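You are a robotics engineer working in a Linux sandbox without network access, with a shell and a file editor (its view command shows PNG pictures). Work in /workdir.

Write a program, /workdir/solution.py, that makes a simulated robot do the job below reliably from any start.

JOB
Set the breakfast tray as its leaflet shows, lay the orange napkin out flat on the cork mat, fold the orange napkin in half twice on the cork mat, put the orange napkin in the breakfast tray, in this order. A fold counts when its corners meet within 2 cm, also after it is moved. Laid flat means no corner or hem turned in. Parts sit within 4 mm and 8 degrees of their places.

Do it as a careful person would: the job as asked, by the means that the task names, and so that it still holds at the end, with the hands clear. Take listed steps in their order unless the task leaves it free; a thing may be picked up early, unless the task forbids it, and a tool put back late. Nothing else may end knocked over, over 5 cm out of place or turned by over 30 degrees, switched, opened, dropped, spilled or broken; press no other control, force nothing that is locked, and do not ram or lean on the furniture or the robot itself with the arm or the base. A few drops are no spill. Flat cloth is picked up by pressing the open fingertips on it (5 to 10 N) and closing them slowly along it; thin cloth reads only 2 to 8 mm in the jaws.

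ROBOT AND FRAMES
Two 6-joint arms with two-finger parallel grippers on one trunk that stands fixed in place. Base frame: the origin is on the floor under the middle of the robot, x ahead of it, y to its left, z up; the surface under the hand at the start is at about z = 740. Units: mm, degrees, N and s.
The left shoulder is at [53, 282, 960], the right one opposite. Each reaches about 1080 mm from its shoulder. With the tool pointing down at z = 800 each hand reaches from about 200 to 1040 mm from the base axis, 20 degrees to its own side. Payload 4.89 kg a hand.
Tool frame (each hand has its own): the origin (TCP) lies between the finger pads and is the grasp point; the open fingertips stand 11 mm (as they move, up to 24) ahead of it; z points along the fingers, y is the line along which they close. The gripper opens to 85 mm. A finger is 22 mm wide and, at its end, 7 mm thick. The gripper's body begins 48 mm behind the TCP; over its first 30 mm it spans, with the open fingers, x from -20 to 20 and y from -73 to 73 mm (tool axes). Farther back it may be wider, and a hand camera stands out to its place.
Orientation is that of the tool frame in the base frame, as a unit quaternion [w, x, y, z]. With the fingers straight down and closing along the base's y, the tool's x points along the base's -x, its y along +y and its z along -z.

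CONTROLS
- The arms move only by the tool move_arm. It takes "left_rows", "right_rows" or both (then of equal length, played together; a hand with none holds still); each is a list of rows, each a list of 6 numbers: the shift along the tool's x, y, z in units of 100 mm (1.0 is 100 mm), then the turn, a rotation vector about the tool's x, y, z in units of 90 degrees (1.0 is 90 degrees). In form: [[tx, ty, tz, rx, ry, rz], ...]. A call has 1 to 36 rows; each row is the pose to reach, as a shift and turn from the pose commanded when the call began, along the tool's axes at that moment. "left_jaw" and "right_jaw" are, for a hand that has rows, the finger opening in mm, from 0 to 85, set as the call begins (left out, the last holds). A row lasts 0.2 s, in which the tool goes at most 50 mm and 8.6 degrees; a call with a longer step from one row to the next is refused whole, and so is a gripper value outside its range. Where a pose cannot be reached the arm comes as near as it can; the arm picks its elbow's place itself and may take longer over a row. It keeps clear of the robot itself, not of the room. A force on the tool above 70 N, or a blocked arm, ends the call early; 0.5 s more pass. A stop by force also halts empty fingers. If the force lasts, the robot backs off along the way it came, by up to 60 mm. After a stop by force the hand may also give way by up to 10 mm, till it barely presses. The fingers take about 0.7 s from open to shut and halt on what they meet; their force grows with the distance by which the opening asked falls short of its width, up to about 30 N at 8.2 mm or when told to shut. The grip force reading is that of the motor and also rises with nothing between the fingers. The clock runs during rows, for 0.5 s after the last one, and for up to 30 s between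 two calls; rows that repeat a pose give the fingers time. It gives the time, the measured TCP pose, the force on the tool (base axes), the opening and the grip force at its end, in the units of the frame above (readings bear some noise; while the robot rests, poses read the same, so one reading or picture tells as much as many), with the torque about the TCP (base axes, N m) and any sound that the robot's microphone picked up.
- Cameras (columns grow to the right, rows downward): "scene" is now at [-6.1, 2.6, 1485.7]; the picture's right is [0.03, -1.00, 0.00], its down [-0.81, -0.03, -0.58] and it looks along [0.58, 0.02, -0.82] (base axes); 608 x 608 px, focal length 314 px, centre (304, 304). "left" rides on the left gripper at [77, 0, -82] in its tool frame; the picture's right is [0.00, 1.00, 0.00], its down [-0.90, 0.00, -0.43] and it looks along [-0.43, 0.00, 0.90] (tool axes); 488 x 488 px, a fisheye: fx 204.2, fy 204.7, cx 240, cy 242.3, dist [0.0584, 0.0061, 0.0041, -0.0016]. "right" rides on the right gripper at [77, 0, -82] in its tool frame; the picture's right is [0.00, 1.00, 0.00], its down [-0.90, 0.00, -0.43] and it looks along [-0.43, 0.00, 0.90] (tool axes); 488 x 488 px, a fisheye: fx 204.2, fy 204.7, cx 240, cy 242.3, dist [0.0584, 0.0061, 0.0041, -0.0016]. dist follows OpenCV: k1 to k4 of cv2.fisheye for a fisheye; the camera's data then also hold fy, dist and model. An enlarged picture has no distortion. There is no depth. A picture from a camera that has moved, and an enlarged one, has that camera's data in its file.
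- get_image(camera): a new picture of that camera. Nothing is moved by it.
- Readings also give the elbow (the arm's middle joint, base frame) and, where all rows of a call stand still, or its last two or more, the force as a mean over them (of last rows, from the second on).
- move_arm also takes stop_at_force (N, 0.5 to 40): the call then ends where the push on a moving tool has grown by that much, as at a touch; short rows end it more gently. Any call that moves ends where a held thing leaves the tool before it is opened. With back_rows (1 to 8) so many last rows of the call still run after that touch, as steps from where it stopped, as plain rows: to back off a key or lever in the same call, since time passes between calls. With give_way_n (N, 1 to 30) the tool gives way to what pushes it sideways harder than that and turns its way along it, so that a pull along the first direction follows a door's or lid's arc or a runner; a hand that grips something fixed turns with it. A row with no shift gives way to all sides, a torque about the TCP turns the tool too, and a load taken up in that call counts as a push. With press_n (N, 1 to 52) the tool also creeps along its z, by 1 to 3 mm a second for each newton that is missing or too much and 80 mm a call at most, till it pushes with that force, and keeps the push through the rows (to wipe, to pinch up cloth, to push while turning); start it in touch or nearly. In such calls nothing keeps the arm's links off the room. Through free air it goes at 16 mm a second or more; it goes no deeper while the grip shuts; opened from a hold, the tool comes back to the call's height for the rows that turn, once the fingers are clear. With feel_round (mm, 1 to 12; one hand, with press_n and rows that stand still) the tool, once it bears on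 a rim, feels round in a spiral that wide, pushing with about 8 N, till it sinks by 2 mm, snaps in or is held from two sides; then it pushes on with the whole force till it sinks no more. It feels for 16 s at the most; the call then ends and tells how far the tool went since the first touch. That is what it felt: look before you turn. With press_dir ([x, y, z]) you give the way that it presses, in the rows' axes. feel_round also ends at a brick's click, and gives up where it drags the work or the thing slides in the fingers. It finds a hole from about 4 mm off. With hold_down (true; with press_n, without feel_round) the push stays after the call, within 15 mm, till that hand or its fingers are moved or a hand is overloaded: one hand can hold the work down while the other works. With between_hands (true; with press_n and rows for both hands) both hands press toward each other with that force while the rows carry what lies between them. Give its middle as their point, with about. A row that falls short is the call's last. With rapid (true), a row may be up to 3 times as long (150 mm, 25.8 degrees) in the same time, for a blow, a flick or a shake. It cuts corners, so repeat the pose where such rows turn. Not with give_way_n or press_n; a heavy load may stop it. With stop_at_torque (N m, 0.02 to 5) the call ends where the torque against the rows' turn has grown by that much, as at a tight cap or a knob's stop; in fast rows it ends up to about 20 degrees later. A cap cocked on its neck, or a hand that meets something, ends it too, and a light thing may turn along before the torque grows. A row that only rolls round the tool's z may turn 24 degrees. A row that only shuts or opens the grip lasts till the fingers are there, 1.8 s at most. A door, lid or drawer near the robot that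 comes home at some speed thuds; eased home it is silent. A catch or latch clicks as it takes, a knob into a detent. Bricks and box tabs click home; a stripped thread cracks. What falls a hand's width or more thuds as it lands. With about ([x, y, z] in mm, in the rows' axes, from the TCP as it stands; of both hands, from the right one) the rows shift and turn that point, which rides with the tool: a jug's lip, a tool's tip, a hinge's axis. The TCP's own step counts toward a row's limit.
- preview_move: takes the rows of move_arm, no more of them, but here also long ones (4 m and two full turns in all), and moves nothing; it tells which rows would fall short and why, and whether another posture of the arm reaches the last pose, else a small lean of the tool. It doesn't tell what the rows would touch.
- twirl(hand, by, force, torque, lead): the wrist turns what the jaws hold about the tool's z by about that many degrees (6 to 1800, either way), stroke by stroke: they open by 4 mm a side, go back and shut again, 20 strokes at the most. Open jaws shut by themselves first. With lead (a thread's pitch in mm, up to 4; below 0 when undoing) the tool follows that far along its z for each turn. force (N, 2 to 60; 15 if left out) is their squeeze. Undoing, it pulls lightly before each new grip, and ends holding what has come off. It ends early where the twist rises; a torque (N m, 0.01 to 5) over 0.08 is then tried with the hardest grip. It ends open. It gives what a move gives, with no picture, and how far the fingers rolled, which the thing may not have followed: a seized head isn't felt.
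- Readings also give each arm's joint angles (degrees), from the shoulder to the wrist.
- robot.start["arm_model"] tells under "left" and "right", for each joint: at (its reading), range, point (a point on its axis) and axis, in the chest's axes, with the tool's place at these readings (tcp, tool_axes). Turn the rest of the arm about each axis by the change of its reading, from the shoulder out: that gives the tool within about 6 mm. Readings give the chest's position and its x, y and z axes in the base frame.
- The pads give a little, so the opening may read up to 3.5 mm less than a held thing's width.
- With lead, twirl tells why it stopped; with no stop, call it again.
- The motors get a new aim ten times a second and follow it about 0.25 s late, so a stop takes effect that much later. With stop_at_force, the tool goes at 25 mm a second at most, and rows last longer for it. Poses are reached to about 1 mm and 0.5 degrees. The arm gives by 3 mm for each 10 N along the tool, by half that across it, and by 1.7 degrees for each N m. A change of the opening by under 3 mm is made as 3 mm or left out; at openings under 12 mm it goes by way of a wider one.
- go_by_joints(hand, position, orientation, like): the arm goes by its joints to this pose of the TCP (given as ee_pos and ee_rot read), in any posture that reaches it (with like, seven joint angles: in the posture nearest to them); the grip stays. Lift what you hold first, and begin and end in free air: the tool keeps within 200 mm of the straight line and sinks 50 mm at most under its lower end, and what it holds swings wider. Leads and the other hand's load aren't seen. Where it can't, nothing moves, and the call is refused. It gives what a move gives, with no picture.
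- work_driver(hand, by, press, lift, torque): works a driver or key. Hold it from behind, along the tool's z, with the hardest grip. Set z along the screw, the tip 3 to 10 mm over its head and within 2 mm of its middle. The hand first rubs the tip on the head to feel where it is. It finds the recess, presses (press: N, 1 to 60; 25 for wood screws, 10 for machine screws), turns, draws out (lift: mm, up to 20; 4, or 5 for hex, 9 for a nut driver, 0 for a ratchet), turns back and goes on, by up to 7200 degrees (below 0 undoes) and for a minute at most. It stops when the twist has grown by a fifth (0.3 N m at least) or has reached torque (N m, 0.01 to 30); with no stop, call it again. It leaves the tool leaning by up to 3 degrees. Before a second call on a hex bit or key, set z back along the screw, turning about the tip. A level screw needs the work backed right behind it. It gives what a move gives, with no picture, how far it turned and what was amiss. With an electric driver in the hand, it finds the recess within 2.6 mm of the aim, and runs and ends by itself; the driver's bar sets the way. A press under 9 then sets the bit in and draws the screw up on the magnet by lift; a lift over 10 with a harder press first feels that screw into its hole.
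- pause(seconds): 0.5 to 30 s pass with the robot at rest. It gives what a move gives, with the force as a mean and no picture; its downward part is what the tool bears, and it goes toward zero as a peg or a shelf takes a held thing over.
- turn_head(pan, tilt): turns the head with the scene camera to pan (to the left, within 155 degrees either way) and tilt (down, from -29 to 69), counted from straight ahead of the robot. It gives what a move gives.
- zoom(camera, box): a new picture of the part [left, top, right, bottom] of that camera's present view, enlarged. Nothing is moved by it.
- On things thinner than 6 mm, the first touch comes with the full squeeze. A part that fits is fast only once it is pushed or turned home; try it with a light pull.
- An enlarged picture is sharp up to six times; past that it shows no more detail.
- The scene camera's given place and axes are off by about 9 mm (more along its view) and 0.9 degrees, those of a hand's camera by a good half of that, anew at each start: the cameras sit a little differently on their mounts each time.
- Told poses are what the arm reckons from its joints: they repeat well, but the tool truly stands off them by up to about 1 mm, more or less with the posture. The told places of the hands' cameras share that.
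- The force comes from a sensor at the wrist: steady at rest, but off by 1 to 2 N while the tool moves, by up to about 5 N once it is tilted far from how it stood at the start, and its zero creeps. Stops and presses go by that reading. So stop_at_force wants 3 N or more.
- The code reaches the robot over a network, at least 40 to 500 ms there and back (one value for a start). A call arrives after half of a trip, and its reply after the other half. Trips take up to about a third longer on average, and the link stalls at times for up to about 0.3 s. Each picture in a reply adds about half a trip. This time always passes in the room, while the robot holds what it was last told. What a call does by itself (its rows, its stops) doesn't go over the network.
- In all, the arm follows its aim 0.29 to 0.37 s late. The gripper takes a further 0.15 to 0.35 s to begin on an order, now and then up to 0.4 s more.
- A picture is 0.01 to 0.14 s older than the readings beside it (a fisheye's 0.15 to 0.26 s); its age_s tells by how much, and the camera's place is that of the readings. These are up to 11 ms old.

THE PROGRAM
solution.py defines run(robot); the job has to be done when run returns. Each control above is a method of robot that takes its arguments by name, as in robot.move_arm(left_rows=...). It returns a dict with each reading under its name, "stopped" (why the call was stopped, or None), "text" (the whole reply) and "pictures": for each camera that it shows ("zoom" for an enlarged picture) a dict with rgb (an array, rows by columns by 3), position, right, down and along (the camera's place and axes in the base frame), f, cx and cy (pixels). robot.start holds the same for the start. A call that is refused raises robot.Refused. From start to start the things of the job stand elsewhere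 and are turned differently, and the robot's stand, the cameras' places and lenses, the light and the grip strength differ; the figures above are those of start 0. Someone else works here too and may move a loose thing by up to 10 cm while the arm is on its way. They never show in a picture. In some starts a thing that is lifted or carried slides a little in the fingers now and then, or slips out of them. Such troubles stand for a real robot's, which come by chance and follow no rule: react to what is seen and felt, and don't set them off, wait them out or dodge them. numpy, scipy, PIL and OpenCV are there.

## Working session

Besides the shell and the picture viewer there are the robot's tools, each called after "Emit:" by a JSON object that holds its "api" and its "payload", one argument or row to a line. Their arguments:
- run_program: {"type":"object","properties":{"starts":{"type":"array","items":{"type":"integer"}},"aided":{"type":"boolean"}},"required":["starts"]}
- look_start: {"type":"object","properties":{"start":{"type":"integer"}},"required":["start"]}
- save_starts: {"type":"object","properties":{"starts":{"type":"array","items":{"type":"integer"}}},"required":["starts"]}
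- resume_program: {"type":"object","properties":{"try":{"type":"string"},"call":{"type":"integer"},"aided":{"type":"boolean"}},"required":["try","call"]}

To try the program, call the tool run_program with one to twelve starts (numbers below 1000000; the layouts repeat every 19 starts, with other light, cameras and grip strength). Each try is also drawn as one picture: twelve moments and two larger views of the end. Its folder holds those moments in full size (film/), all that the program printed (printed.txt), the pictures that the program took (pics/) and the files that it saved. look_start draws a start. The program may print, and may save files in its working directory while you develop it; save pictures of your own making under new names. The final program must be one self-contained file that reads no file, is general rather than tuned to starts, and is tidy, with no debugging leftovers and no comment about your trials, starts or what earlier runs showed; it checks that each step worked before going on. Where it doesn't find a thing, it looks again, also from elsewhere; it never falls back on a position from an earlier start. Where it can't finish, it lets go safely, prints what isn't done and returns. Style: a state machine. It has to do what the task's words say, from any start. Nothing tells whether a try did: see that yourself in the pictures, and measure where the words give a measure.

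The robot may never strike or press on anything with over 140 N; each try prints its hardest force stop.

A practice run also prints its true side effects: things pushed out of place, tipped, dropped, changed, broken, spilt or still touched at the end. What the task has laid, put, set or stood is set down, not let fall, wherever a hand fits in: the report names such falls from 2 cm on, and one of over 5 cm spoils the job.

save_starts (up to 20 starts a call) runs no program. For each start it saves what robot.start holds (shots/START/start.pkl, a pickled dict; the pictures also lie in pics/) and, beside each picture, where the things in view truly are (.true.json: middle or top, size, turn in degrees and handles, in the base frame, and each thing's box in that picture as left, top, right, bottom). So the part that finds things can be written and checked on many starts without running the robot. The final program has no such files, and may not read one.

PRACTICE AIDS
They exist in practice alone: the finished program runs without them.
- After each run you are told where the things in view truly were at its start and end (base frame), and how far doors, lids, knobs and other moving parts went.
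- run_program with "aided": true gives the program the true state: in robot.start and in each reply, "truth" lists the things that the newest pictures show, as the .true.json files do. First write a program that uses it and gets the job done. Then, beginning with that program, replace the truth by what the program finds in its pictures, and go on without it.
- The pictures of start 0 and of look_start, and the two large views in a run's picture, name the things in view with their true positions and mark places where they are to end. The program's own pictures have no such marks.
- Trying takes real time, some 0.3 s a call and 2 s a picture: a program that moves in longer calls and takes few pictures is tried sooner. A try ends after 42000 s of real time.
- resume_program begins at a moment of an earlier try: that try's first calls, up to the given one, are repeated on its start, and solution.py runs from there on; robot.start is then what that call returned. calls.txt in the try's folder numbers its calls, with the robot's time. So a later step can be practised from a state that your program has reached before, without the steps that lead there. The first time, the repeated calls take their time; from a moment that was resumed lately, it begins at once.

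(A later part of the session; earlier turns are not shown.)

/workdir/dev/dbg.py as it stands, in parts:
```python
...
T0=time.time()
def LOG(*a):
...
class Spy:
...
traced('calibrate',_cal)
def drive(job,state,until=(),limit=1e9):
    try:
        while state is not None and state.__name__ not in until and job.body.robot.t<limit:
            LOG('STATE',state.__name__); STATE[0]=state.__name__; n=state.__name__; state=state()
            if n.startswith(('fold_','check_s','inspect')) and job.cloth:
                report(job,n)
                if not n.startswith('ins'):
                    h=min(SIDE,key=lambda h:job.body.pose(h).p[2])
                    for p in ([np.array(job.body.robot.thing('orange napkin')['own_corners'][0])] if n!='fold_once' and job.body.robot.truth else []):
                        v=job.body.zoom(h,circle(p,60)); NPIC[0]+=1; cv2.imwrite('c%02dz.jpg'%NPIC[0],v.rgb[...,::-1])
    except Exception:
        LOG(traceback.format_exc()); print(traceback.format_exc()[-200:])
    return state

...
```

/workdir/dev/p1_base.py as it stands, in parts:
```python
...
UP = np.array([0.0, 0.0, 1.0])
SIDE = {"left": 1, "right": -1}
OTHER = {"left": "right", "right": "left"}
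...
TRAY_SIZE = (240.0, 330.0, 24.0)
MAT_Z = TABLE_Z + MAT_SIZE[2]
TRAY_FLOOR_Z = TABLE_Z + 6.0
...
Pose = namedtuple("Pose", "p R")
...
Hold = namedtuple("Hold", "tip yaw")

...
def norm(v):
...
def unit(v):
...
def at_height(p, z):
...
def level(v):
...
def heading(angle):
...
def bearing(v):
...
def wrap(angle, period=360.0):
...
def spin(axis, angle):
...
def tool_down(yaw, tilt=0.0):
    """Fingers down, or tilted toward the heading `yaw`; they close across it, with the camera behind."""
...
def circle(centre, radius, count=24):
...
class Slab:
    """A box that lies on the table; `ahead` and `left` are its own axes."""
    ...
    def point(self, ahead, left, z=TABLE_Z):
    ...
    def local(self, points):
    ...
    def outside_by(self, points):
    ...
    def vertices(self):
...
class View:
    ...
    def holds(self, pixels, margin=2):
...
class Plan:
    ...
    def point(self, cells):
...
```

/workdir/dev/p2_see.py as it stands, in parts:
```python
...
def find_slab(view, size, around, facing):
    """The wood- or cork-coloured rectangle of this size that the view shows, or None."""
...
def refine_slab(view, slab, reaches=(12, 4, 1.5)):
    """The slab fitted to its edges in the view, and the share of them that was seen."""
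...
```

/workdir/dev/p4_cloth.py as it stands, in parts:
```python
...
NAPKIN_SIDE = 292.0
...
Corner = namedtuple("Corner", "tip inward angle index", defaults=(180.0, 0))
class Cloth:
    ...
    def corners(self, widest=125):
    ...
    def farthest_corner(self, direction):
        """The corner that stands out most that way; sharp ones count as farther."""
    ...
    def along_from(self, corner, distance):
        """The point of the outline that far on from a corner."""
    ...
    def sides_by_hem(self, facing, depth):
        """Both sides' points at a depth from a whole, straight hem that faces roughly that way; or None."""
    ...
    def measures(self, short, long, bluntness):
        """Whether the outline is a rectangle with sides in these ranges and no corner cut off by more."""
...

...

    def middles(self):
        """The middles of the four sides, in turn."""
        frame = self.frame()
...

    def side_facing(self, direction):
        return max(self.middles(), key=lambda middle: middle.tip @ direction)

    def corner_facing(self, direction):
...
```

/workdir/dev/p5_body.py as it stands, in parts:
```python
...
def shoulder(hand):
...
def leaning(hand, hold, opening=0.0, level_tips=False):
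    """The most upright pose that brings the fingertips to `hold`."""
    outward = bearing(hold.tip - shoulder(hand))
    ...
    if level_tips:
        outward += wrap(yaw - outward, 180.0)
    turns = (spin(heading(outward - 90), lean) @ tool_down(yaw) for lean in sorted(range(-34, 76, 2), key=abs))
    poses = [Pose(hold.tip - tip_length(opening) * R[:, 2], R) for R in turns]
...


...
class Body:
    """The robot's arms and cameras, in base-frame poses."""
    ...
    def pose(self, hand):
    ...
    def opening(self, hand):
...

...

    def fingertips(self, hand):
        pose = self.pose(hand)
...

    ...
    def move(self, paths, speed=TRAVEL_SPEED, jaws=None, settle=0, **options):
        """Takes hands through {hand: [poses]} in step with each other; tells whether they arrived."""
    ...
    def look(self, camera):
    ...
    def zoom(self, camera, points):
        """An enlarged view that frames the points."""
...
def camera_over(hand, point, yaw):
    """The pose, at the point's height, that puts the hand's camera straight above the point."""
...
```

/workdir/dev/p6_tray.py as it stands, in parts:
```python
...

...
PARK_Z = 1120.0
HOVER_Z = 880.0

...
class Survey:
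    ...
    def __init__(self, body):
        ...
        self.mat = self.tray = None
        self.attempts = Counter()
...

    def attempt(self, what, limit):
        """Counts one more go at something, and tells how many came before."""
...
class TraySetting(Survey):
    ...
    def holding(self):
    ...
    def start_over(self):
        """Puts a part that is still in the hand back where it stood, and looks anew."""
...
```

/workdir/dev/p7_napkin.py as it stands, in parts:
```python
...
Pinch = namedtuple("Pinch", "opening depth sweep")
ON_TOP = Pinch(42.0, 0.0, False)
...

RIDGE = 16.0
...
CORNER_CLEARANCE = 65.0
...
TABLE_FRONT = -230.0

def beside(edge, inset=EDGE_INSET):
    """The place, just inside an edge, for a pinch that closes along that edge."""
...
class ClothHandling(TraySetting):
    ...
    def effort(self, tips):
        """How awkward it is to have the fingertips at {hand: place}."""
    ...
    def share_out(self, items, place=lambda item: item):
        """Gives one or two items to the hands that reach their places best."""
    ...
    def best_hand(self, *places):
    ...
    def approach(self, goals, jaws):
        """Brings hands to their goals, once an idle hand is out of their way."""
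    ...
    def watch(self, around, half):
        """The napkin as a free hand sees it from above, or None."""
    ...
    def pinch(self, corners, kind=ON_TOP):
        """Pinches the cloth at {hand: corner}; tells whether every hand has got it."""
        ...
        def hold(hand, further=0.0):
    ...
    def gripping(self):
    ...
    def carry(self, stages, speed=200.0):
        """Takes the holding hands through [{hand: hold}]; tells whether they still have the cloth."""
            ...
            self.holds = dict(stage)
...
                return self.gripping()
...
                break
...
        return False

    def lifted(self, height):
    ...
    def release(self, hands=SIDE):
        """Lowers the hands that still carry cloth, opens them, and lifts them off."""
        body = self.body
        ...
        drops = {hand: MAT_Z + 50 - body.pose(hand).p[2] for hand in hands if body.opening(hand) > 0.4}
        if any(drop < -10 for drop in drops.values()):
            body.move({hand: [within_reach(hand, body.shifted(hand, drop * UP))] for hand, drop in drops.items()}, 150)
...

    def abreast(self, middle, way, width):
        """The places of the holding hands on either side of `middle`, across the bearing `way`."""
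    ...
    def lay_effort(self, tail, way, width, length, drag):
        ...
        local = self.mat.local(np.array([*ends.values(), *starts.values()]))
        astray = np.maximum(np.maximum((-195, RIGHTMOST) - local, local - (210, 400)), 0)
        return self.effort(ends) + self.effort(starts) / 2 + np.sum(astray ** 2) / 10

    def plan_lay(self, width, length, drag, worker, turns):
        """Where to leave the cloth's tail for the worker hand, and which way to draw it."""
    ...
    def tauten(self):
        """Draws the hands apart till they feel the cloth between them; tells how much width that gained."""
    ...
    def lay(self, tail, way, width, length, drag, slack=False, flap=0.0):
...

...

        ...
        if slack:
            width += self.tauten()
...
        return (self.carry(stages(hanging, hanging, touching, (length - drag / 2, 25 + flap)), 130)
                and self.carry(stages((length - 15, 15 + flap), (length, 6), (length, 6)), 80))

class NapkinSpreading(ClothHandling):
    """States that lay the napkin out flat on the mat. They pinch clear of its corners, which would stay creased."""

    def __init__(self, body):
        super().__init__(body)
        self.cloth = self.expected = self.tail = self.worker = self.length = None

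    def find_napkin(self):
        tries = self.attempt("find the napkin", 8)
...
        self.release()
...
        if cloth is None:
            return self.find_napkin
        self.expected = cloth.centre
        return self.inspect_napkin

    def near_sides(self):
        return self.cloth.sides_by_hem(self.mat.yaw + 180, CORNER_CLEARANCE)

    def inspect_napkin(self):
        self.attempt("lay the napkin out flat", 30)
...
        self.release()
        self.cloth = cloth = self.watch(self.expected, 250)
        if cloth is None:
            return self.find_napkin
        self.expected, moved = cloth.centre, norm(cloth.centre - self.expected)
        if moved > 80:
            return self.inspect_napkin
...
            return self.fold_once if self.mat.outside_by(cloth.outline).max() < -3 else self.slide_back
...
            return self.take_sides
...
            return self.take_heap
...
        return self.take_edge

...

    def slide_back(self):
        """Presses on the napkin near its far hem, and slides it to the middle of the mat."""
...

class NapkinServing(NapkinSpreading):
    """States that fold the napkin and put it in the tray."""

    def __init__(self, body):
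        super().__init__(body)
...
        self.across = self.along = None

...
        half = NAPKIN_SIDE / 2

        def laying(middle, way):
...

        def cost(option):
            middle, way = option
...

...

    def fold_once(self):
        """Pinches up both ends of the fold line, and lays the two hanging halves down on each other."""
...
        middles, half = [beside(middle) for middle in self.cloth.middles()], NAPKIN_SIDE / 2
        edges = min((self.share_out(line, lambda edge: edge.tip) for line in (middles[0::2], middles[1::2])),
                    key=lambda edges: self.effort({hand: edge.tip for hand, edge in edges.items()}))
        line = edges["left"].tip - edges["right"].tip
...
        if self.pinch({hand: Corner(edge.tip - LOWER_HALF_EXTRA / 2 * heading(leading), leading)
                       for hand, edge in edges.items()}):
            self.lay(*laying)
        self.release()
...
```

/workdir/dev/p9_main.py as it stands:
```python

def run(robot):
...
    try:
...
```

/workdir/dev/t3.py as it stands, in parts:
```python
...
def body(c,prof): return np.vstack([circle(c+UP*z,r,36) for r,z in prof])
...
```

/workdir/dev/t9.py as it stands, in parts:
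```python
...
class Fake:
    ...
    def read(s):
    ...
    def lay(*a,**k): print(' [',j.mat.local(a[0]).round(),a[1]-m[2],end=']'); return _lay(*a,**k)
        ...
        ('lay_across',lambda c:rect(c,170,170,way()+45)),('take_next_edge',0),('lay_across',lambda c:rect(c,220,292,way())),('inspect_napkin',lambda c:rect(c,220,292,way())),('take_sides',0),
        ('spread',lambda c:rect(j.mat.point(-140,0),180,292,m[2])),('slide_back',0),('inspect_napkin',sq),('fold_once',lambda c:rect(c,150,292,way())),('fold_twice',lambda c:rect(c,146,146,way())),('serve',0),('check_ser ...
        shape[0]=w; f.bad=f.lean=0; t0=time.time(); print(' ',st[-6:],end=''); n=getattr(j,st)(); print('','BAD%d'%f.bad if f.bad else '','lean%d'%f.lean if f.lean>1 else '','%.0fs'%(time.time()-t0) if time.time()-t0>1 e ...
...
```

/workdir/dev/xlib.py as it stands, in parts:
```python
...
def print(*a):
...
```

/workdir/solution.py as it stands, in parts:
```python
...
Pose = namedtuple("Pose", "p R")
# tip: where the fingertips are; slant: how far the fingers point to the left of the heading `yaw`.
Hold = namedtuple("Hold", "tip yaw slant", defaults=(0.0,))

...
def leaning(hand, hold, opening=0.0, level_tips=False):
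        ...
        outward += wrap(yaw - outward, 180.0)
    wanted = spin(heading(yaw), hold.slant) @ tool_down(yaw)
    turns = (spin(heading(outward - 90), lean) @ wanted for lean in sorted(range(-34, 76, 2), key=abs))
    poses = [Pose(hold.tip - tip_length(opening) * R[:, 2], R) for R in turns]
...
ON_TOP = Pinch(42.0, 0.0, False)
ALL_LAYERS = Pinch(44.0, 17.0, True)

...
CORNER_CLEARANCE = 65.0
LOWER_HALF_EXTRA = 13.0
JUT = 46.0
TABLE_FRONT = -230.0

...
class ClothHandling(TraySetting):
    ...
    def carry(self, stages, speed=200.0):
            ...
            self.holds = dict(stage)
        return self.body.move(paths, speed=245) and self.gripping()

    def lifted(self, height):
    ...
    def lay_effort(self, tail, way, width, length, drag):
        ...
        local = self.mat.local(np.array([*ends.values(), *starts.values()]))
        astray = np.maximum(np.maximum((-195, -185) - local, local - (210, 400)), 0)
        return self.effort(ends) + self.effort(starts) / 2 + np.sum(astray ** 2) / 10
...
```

```bash
cd /workdir && python3 - <<'E'
import re
p='dev/p7_napkin.py'; s=open(p).read()
def rep(a,b):
    global s
    assert s.count(a)==1,(s.count(a),a); s=s.replace(a,b)
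rep("LOWER_HALF_EXTRA = 13.0\nJUT = 46.0\n","LOWER_HALF_EXTRA = 18.0\nRIGHTMOST = -165.0\n")
rep("ALL_LAYERS = Pinch(44.0, 17.0, True)","ALL_LAYERS = Pinch(40.0, 15.5, True)")
# carry: resume after a false alarm
rep("""        return self.body.move(paths, speed=245) and self.gripping()
""","""        for _ in range(3):
            if self.body.move(paths, speed=245):
                return self.gripping()
            if not (self.body.felt_slip() and self.gripping()):
                break
            done = np.argmin(sum(norm([pose.p - self.body.pose(hand).p for pose in paths[hand]]) for hand in paths))
            paths = {hand: path[done:] for hand, path in paths.items()}
        return False
""")
rep("""np.maximum((-195, -185) - local, local - (210, 400))""","""np.maximum((-195, RIGHTMOST) - local, local - (210, 400))""")
rep("""            width += self.tauten()
        return (self.carry(stages(hanging, touching,""","""            width += self.tauten()
            rightmost = self.mat.local(head + width / 2 * sides["right"])[1]
            tail = tail + max(RIGHTMOST - rightmost, 0) * self.mat.left
        return (self.carry(stages(hanging, hanging, touching,""")
a=s.index('class NapkinSpreading'); s=s[:a]+'''class NapkinSpreading(ClothHandling):
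    """States that lay the napkin out flat on the mat. They pinch clear of its corners, which would stay creased."""

    def __init__(self, body):
        super().__init__(body)
        self.cloth = self.expected = self.tail = self.worker = self.length = None

    def find_napkin(self):
        tries = self.attempt("find the napkin", 8)
        self.steps_done = 1
        self.release()
        cloth = self.watch(self.mat.point(0, (280, 0, -300, 450)[tries % 4], MAT_Z), 300)
        if cloth is None:
            return self.find_napkin
        self.expected = cloth.centre
        return self.inspect_napkin

    def near_sides(self):
        return self.cloth.sides_by_hem(self.mat.yaw + 180, CORNER_CLEARANCE)

    def inspect_napkin(self):
        self.attempt("lay the napkin out flat", 30)
        self.steps_done = 1
        self.release()
        self.cloth = cloth = self.watch(self.expected, 250)
        if cloth is None:
            return self.find_napkin
        self.expected, moved = cloth.centre, norm(cloth.centre - self.expected)
        if moved > 80:
            return self.inspect_napkin
        whole = (NAPKIN_SIDE - 15, NAPKIN_SIDE + 15)
        if cloth.measures(whole, whole, 14):
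            return self.fold_once if self.mat.outside_by(cloth.outline).max() < -3 else self.slide_back
        if self.near_sides():
            return self.take_sides
        if cloth.area < 0.35 * NAPKIN_SIDE ** 2 or not cloth.corners():
            return self.take_heap
        self.tail = min(cloth.corners(), key=lambda tail: 2 * abs(tail.angle - 90) - norm(tail.tip - cloth.centre))
        return self.take_edge

    def regroup(self):
        """Goes on with a hand that still has the napkin, if there is one."""
        holders = [hand for hand in self.holds if self.body.opening(hand) > 0.4]
        self.release(set(SIDE) - set(holders[:1]))
        self.length = LONGEST_HANG
        return self.draw_out if holders else self.inspect_napkin

    def take_heap(self):
        self.length = 0.9 * NAPKIN_SIDE
        hand = self.best_hand(self.cloth.centre)
        middle = Corner(self.cloth.centre, bearing(self.cloth.centre - shoulder(hand)) + 90)
        return self.draw_out if self.pinch({hand: middle}) else self.inspect_napkin

    def draw_out(self):
        """Hangs the napkin from one hand and lays it out long; a corner ends up as its tail."""
        (holder,), (self.worker,) = self.holds, set(SIDE) - set(self.holds)
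        tail, way = self.plan_lay(0, self.length, 100, self.worker, range(0, 360, 15))
        self.expected = tail + 0.55 * self.length * heading(way)
        self.cloth = self.lay(tail, way, 0, self.length, 100) and self.watch(tail + 100 * heading(way), 200)
        if self.cloth:
            reach = ((self.holds[holder].tip - self.cloth.outline) @ heading(way)).max()
            if reach < NAPKIN_SIDE:
                self.release()
            if reach < NAPKIN_SIDE / 2:
                self.cloth = self.watch(self.cloth.centre, 200)
        if not self.cloth:
            return self.inspect_napkin
        self.tail = self.cloth.farthest_corner(-heading(way))
        return self.take_edge

    def take_edge(self):
        """Pinches the straighter of the two edges that meet at the tail; a tight bundle is taken nearer its tip."""
        self.attempt("get hold of an edge of the napkin", 24)
        self.length = LONGEST_HANG
        self.worker = self.best_hand(self.tail.tip, self.mat.point(0, 300))
        clearance = CORNER_CLEARANCE if self.cloth.area > 0.22 * NAPKIN_SIDE ** 2 else CORNER_CLEARANCE / 2
        edges = [self.cloth.along_from(self.tail, way * clearance) for way in (-1, 1)]
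        edge, other = sorted(edges, key=lambda edge: abs(edge.angle - 180) - norm(edge.tip - self.tail.tip)
                             - 0.1 * edge.tip @ self.mat.ahead + 50 * (abs(self.mat.outside_by(edge.tip)) < 30))
        if not self.pinch({self.worker: beside(edge, 13)}):
            return self.regroup
        if (edge.tip - other.tip) @ self.mat.ahead > 0:
            self.worker = OTHER[self.worker]
        return self.lay_across if len(self.holds) == 2 else self.draw_out

    def lay_across(self):
        """Stretches the napkin between both hands, and lays it down with its tail toward the robot."""
        width, length = norm(level(self.holds["left"].tip - self.holds["right"].tip)) - 20, 0.8 * NAPKIN_SIDE
        tail, way = self.plan_lay(width, length, 70, self.worker, range(-45, 46, 15))
        if not self.lay(tail, way, width, length, 70, slack=True):
            return self.regroup
        self.expected = (self.holds["left"].tip + self.holds["right"].tip - length * heading(way)) / 2 - 6 * UP
        self.release([self.worker])
        self.cloth = self.watch(self.expected, 230)
        if not self.cloth or self.near_sides():
            return self.inspect_napkin
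        self.tail = self.cloth.farthest_corner(-heading(way - 25 * SIDE[self.worker]))
        return self.take_next_edge

    def take_next_edge(self):
        """Moves the free hand on to the edge on its own side of the tail; now and then it starts afresh."""
        if self.attempt("work along the napkin's edges", 32) % 4 == 3:
            return self.draw_out
        hand, self.worker = self.worker, OTHER[self.worker]
        edge = self.cloth.along_from(self.tail, -SIDE[hand] * CORNER_CLEARANCE)
        return self.lay_across if self.pinch({hand: beside(edge, 10)}) else self.regroup

    def take_sides(self):
        grips = self.share_out([beside(edge) for edge in self.near_sides()], lambda grip: grip.tip)
        return self.spread if self.pinch(grips) else self.inspect_napkin

    def spread(self):
        """Lays the napkin toward the robot, so that the flap in front of the hands unfolds over the table's edge."""
        length = NAPKIN_SIDE - CORNER_CLEARANCE - RIDGE
        width = norm(self.holds["left"].tip - self.holds["right"].tip) - 8
        tail = self.mat.point(TABLE_FRONT - 25 + length, 0, MAT_Z)
        self.expected = self.mat.point(-80, 0, MAT_Z)
        if not self.lay(tail, self.mat.yaw + 180, width, length, 90, slack=True, flap=40):
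            return self.regroup
        self.release(self.share_out([self.mat.point(100, 0, MAT_Z)]))
        self.cloth = self.watch(self.expected, 220)
        if not self.cloth or self.mat.local(self.cloth.outline)[:, 0].max() < TABLE_FRONT + 0.55 * NAPKIN_SIDE:
            return self.regroup
        self.release()
        return self.slide_back

'''+s[s.index('    def slide_back'):s.index('class NapkinServing')]+'''class NapkinServing(NapkinSpreading):
    """States that fold the napkin and put it in the tray."""

    def __init__(self, body):
        super().__init__(body)
        # From the hems to the first fold, and from the second fold to the corners.
        self.across = self.along = None

    def plan_strip(self, line):
        """How to lay the first fold, now along `line`, so that the next steps are easy."""
        half = NAPKIN_SIDE / 2

        def laying(middle, way):
            return middle - half / 2 * heading(way), way, norm(line), half - RIDGE, 70

        def cost(option):
            middle, way = option
            margin = self.mat.outside_by(Slab((half, NAPKIN_SIDE, 0), *middle[:2], way).vertices()).max()
            return (self.lay_effort(*laying(middle, way)) + 3 * self.effort({"right": middle}) + 100 * max(margin + 25, 0)
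                    + 0.3 * abs(self.tray.local(middle)[0]) + abs(wrap(way - self.tray.yaw, 180.0)))

        spots = itertools.product(range(-90, 91, 15), (-15, 0, 15))
        return laying(*min(((self.mat.point(*spot, MAT_Z), self.mat.yaw + turn)
                            for spot in spots for turn in range(0, 360, 15)), key=cost))

    def fold_once(self):
        """Pinches up both ends of the fold line, and lays the two hanging halves down on each other."""
        self.steps_done = 2
        middles, half = [beside(middle) for middle in self.cloth.middles()], NAPKIN_SIDE / 2
        edges = min((self.share_out(line, lambda edge: edge.tip) for line in (middles[0::2], middles[1::2])),
                    key=lambda edges: self.effort({hand: edge.tip for hand, edge in edges.items()}))
        line = edges["left"].tip - edges["right"].tip
        tail, way, *_ = laying = self.plan_strip(line)
        self.across, self.expected = heading(way), tail + half / 2 * heading(way)
        ends = self.abreast(self.expected, way, NAPKIN_SIDE)
        self.along = unit(ends["left"] - ends["right"])
        leading = bearing(line) + way - bearing(self.along)
        if self.pinch({hand: Corner(edge.tip - LOWER_HALF_EXTRA / 2 * heading(leading), leading)
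                       for hand, edge in edges.items()}):
            self.lay(*laying)
        self.release()
        self.cloth = self.watch(self.expected, 210)
        folded = self.cloth and self.cloth.measures((half - 11, half + 11), (NAPKIN_SIDE - 12, NAPKIN_SIDE + 18), 14)
        return self.fold_twice if folded else self.inspect_napkin

    def fold_twice(self):
        """Takes one end of the folded strip by its middle, and turns it over onto the other end."""
        first, last = (self.cloth.edge_near(self.cloth.corner_facing(-inward - self.across) + NAPKIN_SIDE / 4 * self.across,
                                            bearing(inward)) for inward in (self.along, -self.along))
        hand = self.best_hand(first.tip, last.tip)
        if not self.pinch({hand: first}, ALL_LAYERS):
            return self.inspect_napkin
        start, yaw = self.holds[hand]
        goal = last.tip - level(start - first.tip)
        self.carry([{hand: Hold(start + share * (goal - start) + height * UP, yaw)} for share, height in
                    ((0.08, 30), (0.35, 95), (0.6, 100), (0.8, 60), (0.95, 25), (1, 8), (1, 8))], 100)
        self.release()
        self.expected = last.tip - NAPKIN_SIDE / 4 * self.along
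        self.cloth = self.watch(self.expected, 160)
        return self.check_tray if self.is_square() else self.inspect_napkin

    def is_square(self):
        side = (NAPKIN_SIDE / 2 - 12, NAPKIN_SIDE / 2 + 14)
        return self.cloth is not None and self.cloth.measures(side, side, 16)

    def check_tray(self):
        """Makes sure where the tray stands now."""
        self.attempt("find the tray again", 3)
        self.steps_done = 3
        self.approach({"right": camera_over("right", self.tray.point(-30, 30, 1050), self.tray.yaw)}, 85)
        rough = find_slab(self.body.look("right"), TRAY_SIZE, self.tray.centre, self.tray.yaw)
        view = self.body.zoom("right", circle(self.tray.centre, 250))
        tray, seen = max((refine_slab(view, guess) for guess in (self.tray, rough) if guess), key=lambda fit: fit[1])
        if seen < 0.3:
            return self.check_tray
        self.tray = tray
        return self.serve

    def serve(self):
        """Draws the folded napkin by its last fold, low over the rim and into the tray."""
        self.attempt("put the napkin in the tray", 6)
        edge = self.cloth.side_facing(-self.along)
        if self.pinch({"right": edge}, ALL_LAYERS):
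            start, yaw = self.holds["right"]
            final_yaw = yaw + wrap(self.tray.yaw + 90 - edge.inward)
            stages = [{"right": Hold(self.tray.point(0, left, MAT_Z + height), final_yaw)}
                      for left, height in ((240, 45), (60, 45), (-5, 12))
                      if left < max(self.tray.local(start)[1] - 50, 0)]
            if self.carry([self.lifted(20)], 100) and self.carry(stages, 80):
                self.along = self.tray.left
            self.expected = at_height(self.body.pose("right").p + 35 * self.along, TRAY_FLOOR_Z)
        self.release()
        return self.check_served

    def check_served(self):
        self.cloth = self.watch(self.expected, 160)
        if not self.is_square():
            return self.inspect_napkin
        if self.tray.outside_by(self.cloth.outline).max() > -5:
            return self.serve
        self.steps_done = 4
        return None

    def stand_clear(self):
        """Sets down whatever the hands hold, and takes them away from the work."""
        self.release()
        if self.holding():
            self.start_over()
        self.approach({}, 85)
'''
open(p,'w').write(s)

p='dev/p4_cloth.py'; s=open(p).read()
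a=s.index('    def middles'); b=s.index('    def side_facing')
s=s[:a]+'''    def edge_near(self, point, inward):
        """The point, shifted along the bearing `inward` onto the outline."""
        nearby = self.outline[np.argsort(norm(self.outline - point))[:40]].mean(0)
        return Corner(point + (nearby - point) @ heading(inward) * heading(inward), inward)

    def middles(self):
        """The middles of the four sides, in turn."""
        frame = self.frame()
        return [self.edge_near((first + last) / 2, bearing(last - first) + 90)
                for first, last in zip(frame, np.roll(frame, -1, axis=0))]

'''+s[b:]
open(p,'w').write(s)

p='dev/p1_base.py'; s=open(p).read()
rep('''# tip: where the fingertips are; slant: how far the fingers point to the left of the heading `yaw`.
Hold = namedtuple("Hold", "tip yaw slant", defaults=(0.0,))''','''# Where a hand's fingertips are, and its heading.
Hold = namedtuple("Hold", "tip yaw")''')
open(p,'w').write(s)
p='dev/p5_body.py'; s=open(p).read()
rep('''    wanted = spin(heading(yaw), hold.slant) @ tool_down(yaw)
    turns = (spin(heading(outward - 90), lean) @ wanted for''','''    turns = (spin(heading(outward - 90), lean) @ tool_down(yaw) for''')
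rep('''    def fingertips(self''','''    def felt_slip(self):
        return "left the tool" in (self.readings["stopped"] or "")

    def fingertips(self''')
open(p,'w').write(s)
p='dev/p6_tray.py'; s=open(p).read()
rep('''        self.attempts = Counter()
''','''        self.attempts = Counter()
        self.steps_done = 0
''')
rep('''PARK_Z = 1120.0
''','''STEPS = ("set the tray", "lay the napkin out flat", "fold the napkin twice", "put the napkin in the tray")
PARK_Z = 1120.0
''')
open(p,'w').write(s)
open('dev/p9_main.py','w').write('''

def run(robot):
    job = NapkinServing(Body(robot))
    state = job.find_mat
    try:
        while state:
            state = state()
    except (Stuck, robot.Refused) as trouble:
        print(f"Stopped: {trouble}. Not done: {', '.join(STEPS[job.steps_done:])}.")
    job.stand_clear()
''')
E
sed -i "s/('take_corners',lambda c:j.cloth),//; s/('serve',0)/('serve',0)/" dev/t9.py; python3 dev/t9.py; cat dev/tl.py
```

```text
(463, 125, 0)
  e_heap   ;  aw_out [ [0. 0.] 105]   ;  e_edgeimport pickle,time,glob,json,sys,os
for f in sorted(glob.glob('/workdir/dev/p[1-8]_*.py')): exec(compile(open(f).read(),f,'exec'))
np.set_printoptions(precision=1, suppress=True, linewidth=200)
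def T(truth,n,key='centre'): return next(t for t in truth if t['name']==n and key in t)
def loadpic(f):
    p={k:(np.array(v) if isinstance(v,list) else v) for k,v in json.load(open(f[:-4]+'.json')).items()}; p['rgb']=cv2.imread(f)[...,::-1].copy(); return p
def grid(ims,cols,out='/workdir/pics/m.png',size=None):
    if size: ims=[cv2.resize(i,(size,size*i.shape[0]//i.shape[1]),interpolation=cv2.INTER_AREA) for i in ims]
    ims=list(ims)+[np.zeros_like(ims[0])]*(-len(ims)%cols)
    cv2.imwrite(out,np.vstack([np.hstack(ims[i:i+cols]) for i in range(0,len(ims),cols)])[...,::-1])
def pics_after(d,state):
    fs=sorted(glob.glob(d+'/pics/*.png')); fs=[f for f in fs if not os.path.basename(f).startswith('000')]
    L=open(d+'/log.txt').read().split('\n'); import re
    return [(fs[int(re.search(r'PIC(\d+)',L[i+1]).group(1))-1],L[i-1]) for i in range(len(L)-1) if L[i]=='STATE '+state and 'PIC' in L[i+1]]Traceback (most recent call last):
  File "/workdir/dev/t9.py", line 40, in <module>
    shape[0]=w; f.bad=f.lean=0; t0=time.time(); print(' ',st[-6:],end=''); n=getattr(j,st)(); print('','BAD%d'%f.bad if f.bad else '','lean%d'%f.lean if f.lean>1 else '','%.0fs'%(time.time()-t0) if time.time()-t0>1 else '',end=';')
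                                                                             ~~~~~~~~~~~~~^^
  File "/workdir/dev/p7_napkin.py", line 288, in take_edge
    self.length = LONGEST_HANG
                  ^^^^^^^^^^^^
NameError: name 'LONGEST_HANG' is not defined
```

```bash
cd /workdir && python3 - <<'E'
p='dev/p7_napkin.py'; s=open(p).read()
def rep(a,b):
    global s
    assert s.count(a)==1,(s.count(a),a); s=s.replace(a,b)
rep("RIGHTMOST = -165.0\n","LONGEST_HANG = 1.18 * NAPKIN_SIDE\nRIGHTMOST = -165.0\n")
rep('''        """Lowers the hands that still carry cloth, opens them, and lifts them off."""''','''        """Opens hands and lifts them off; the last ones to carry the cloth set it down first."""''')
rep("        if any(drop < -10 for drop in drops.values()):","        if not self.holds and any(drop < -10 for drop in drops.values()):")
open(p,'w').write(s)
open('dev/e9.py','w').write('''
def run(robot):
    global ALL_LAYERS
    spy=Spy(robot); job=NapkinServing(Body(spy))
    k=int(round(sum(robot.start['left_ee_pos'])*10))%3; op=(32.,40.,52.)[k]; LOG('VARIANT',op)
    _f=job.fold_twice
    def fold_twice():
        global ALL_LAYERS
        old=ALL_LAYERS; ALL_LAYERS=Pinch(op,op/2-4.5,True); r=_f(); ALL_LAYERS=old; return r
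    job.fold_twice=fold_twice
    s=drive(job,job.find_mat,real=62*60)
    s=drive(job,s,until=('take_heap','take_edge','take_next_edge','draw_out'),real=80*60)
    LOG('END',job.steps_done); print('steps',job.steps_done); job.stand_clear()
''')
p='dev/dbg.py'; s=open(p).read()
rep("limit=1e9):","limit=1e9,real=1e9):"); rep("job.body.robot.t<limit:","job.body.robot.t<limit and time.time()-T0<real:")
open(p,'w').write(s)
E
python3 dev/t9.py
```

```text
(463, 125, 0)
  e_heap   ;  aw_out [ [0. 0.] 105]   ;  e_edge   ;  aw_out [ [ 30. -30.] 105]   ;  e_edge   ;  across [ [-60.  30.] -15]   ;  t_edge   ;  across [ [-30.  -0.] 0]   ;  napkin   ;  _sides   ;  spread [ [-44.  -0.] 180]  lean34 ;  e_back   ;  napkin   ;  d_once [ [-43. -15.] 0]   ;  _twice  lean1 ;  serve  lean1 ;  served   ;
(613, -25, 0)
  e_heap   ;  aw_out [ [0. 0.] 105]   ;  e_edge   ;  aw_out [ [ 0. 30.] 105]   ;  e_edge   ;  across [ [-90.  30.] -15]   ;  t_edge   ;  across [ [-90.  -0.] 15]   ;  napkin   ;  _sides   ;  spread [ [-44.  -0.] 180]   ;  e_back   ;  napkin   ;  d_once [ [-43. -15.] 0]   ;  _twice  lean1 ;  serve  lean1 ;  served   ;
(713, 125, 0)
  e_heap   ;  aw_out [ [0. 0.] 105]   ;  e_edge   ;  aw_out [ [0. 0.] 105]   ;  e_edge   ;  across [ [-90.  30.] -15]  lean3 ;  t_edge   ;  across [ [-120.   -0.] 0]   ;  napkin   ;  _sides   ;  spread [ [-44.  -0.] 180]   ;  e_back   ;  napkin   ;  d_once [ [-58. -15.] 0]   ;  _twice  lean1 ;  serve  lean1 ;  served   ;
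(813, 175, 0)
  e_heap   ;  aw_out [ [-90. -60.] 75]   ;  e_edge   ;  aw_out [ [-90. -60.] 75]   ;  e_edge   ;  across [ [-90.  60.] -30]  lean12 ;  t_edge   ;  across [ [-120.  -30.] 0]  lean12 ;  napkin   ;  _sides   ;  spread [ [-44.  -0.] 180]  lean12 ;  e_back   ;  napkin   ;  d_once [ [-17. -15.] 180]  lean6 ;  _twice  lean1 ;  serve  lean1 ;  served   ;
(663, -486, -45)
  e_heap   ;  aw_out [ [-120.  150.] 315]   ;  e_edge   ;  aw_out [ [-120.  150.] 300]   ;  e_edge  lean40 ;  across [ [-120.  -30.] 45]  lean34 ;  t_edge   ;  across [ [-120.   60.] 45]  lean18 ;  napkin   ;  _sides   ;  spread [ [-44.  -0.] 180]  lean60 ;  e_back   ;  napkin   ;  d_once [ [-36. -48.] 60]  lean14 ;  _twice  lean1 ;  serve  lean1 ;  served   ;
```

```bash
cd /workdir && cat > mf <<'E'
#!/bin/bash
# full job with logging
cd /workdir; ./mk p1_base.py p2_see.py p3_parts.py p4_cloth.py p5_body.py p6_tray.py p7_napkin.py dbg.py e9.py
E
chmod +x mf; ./mf
```

```text
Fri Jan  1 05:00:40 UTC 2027
```

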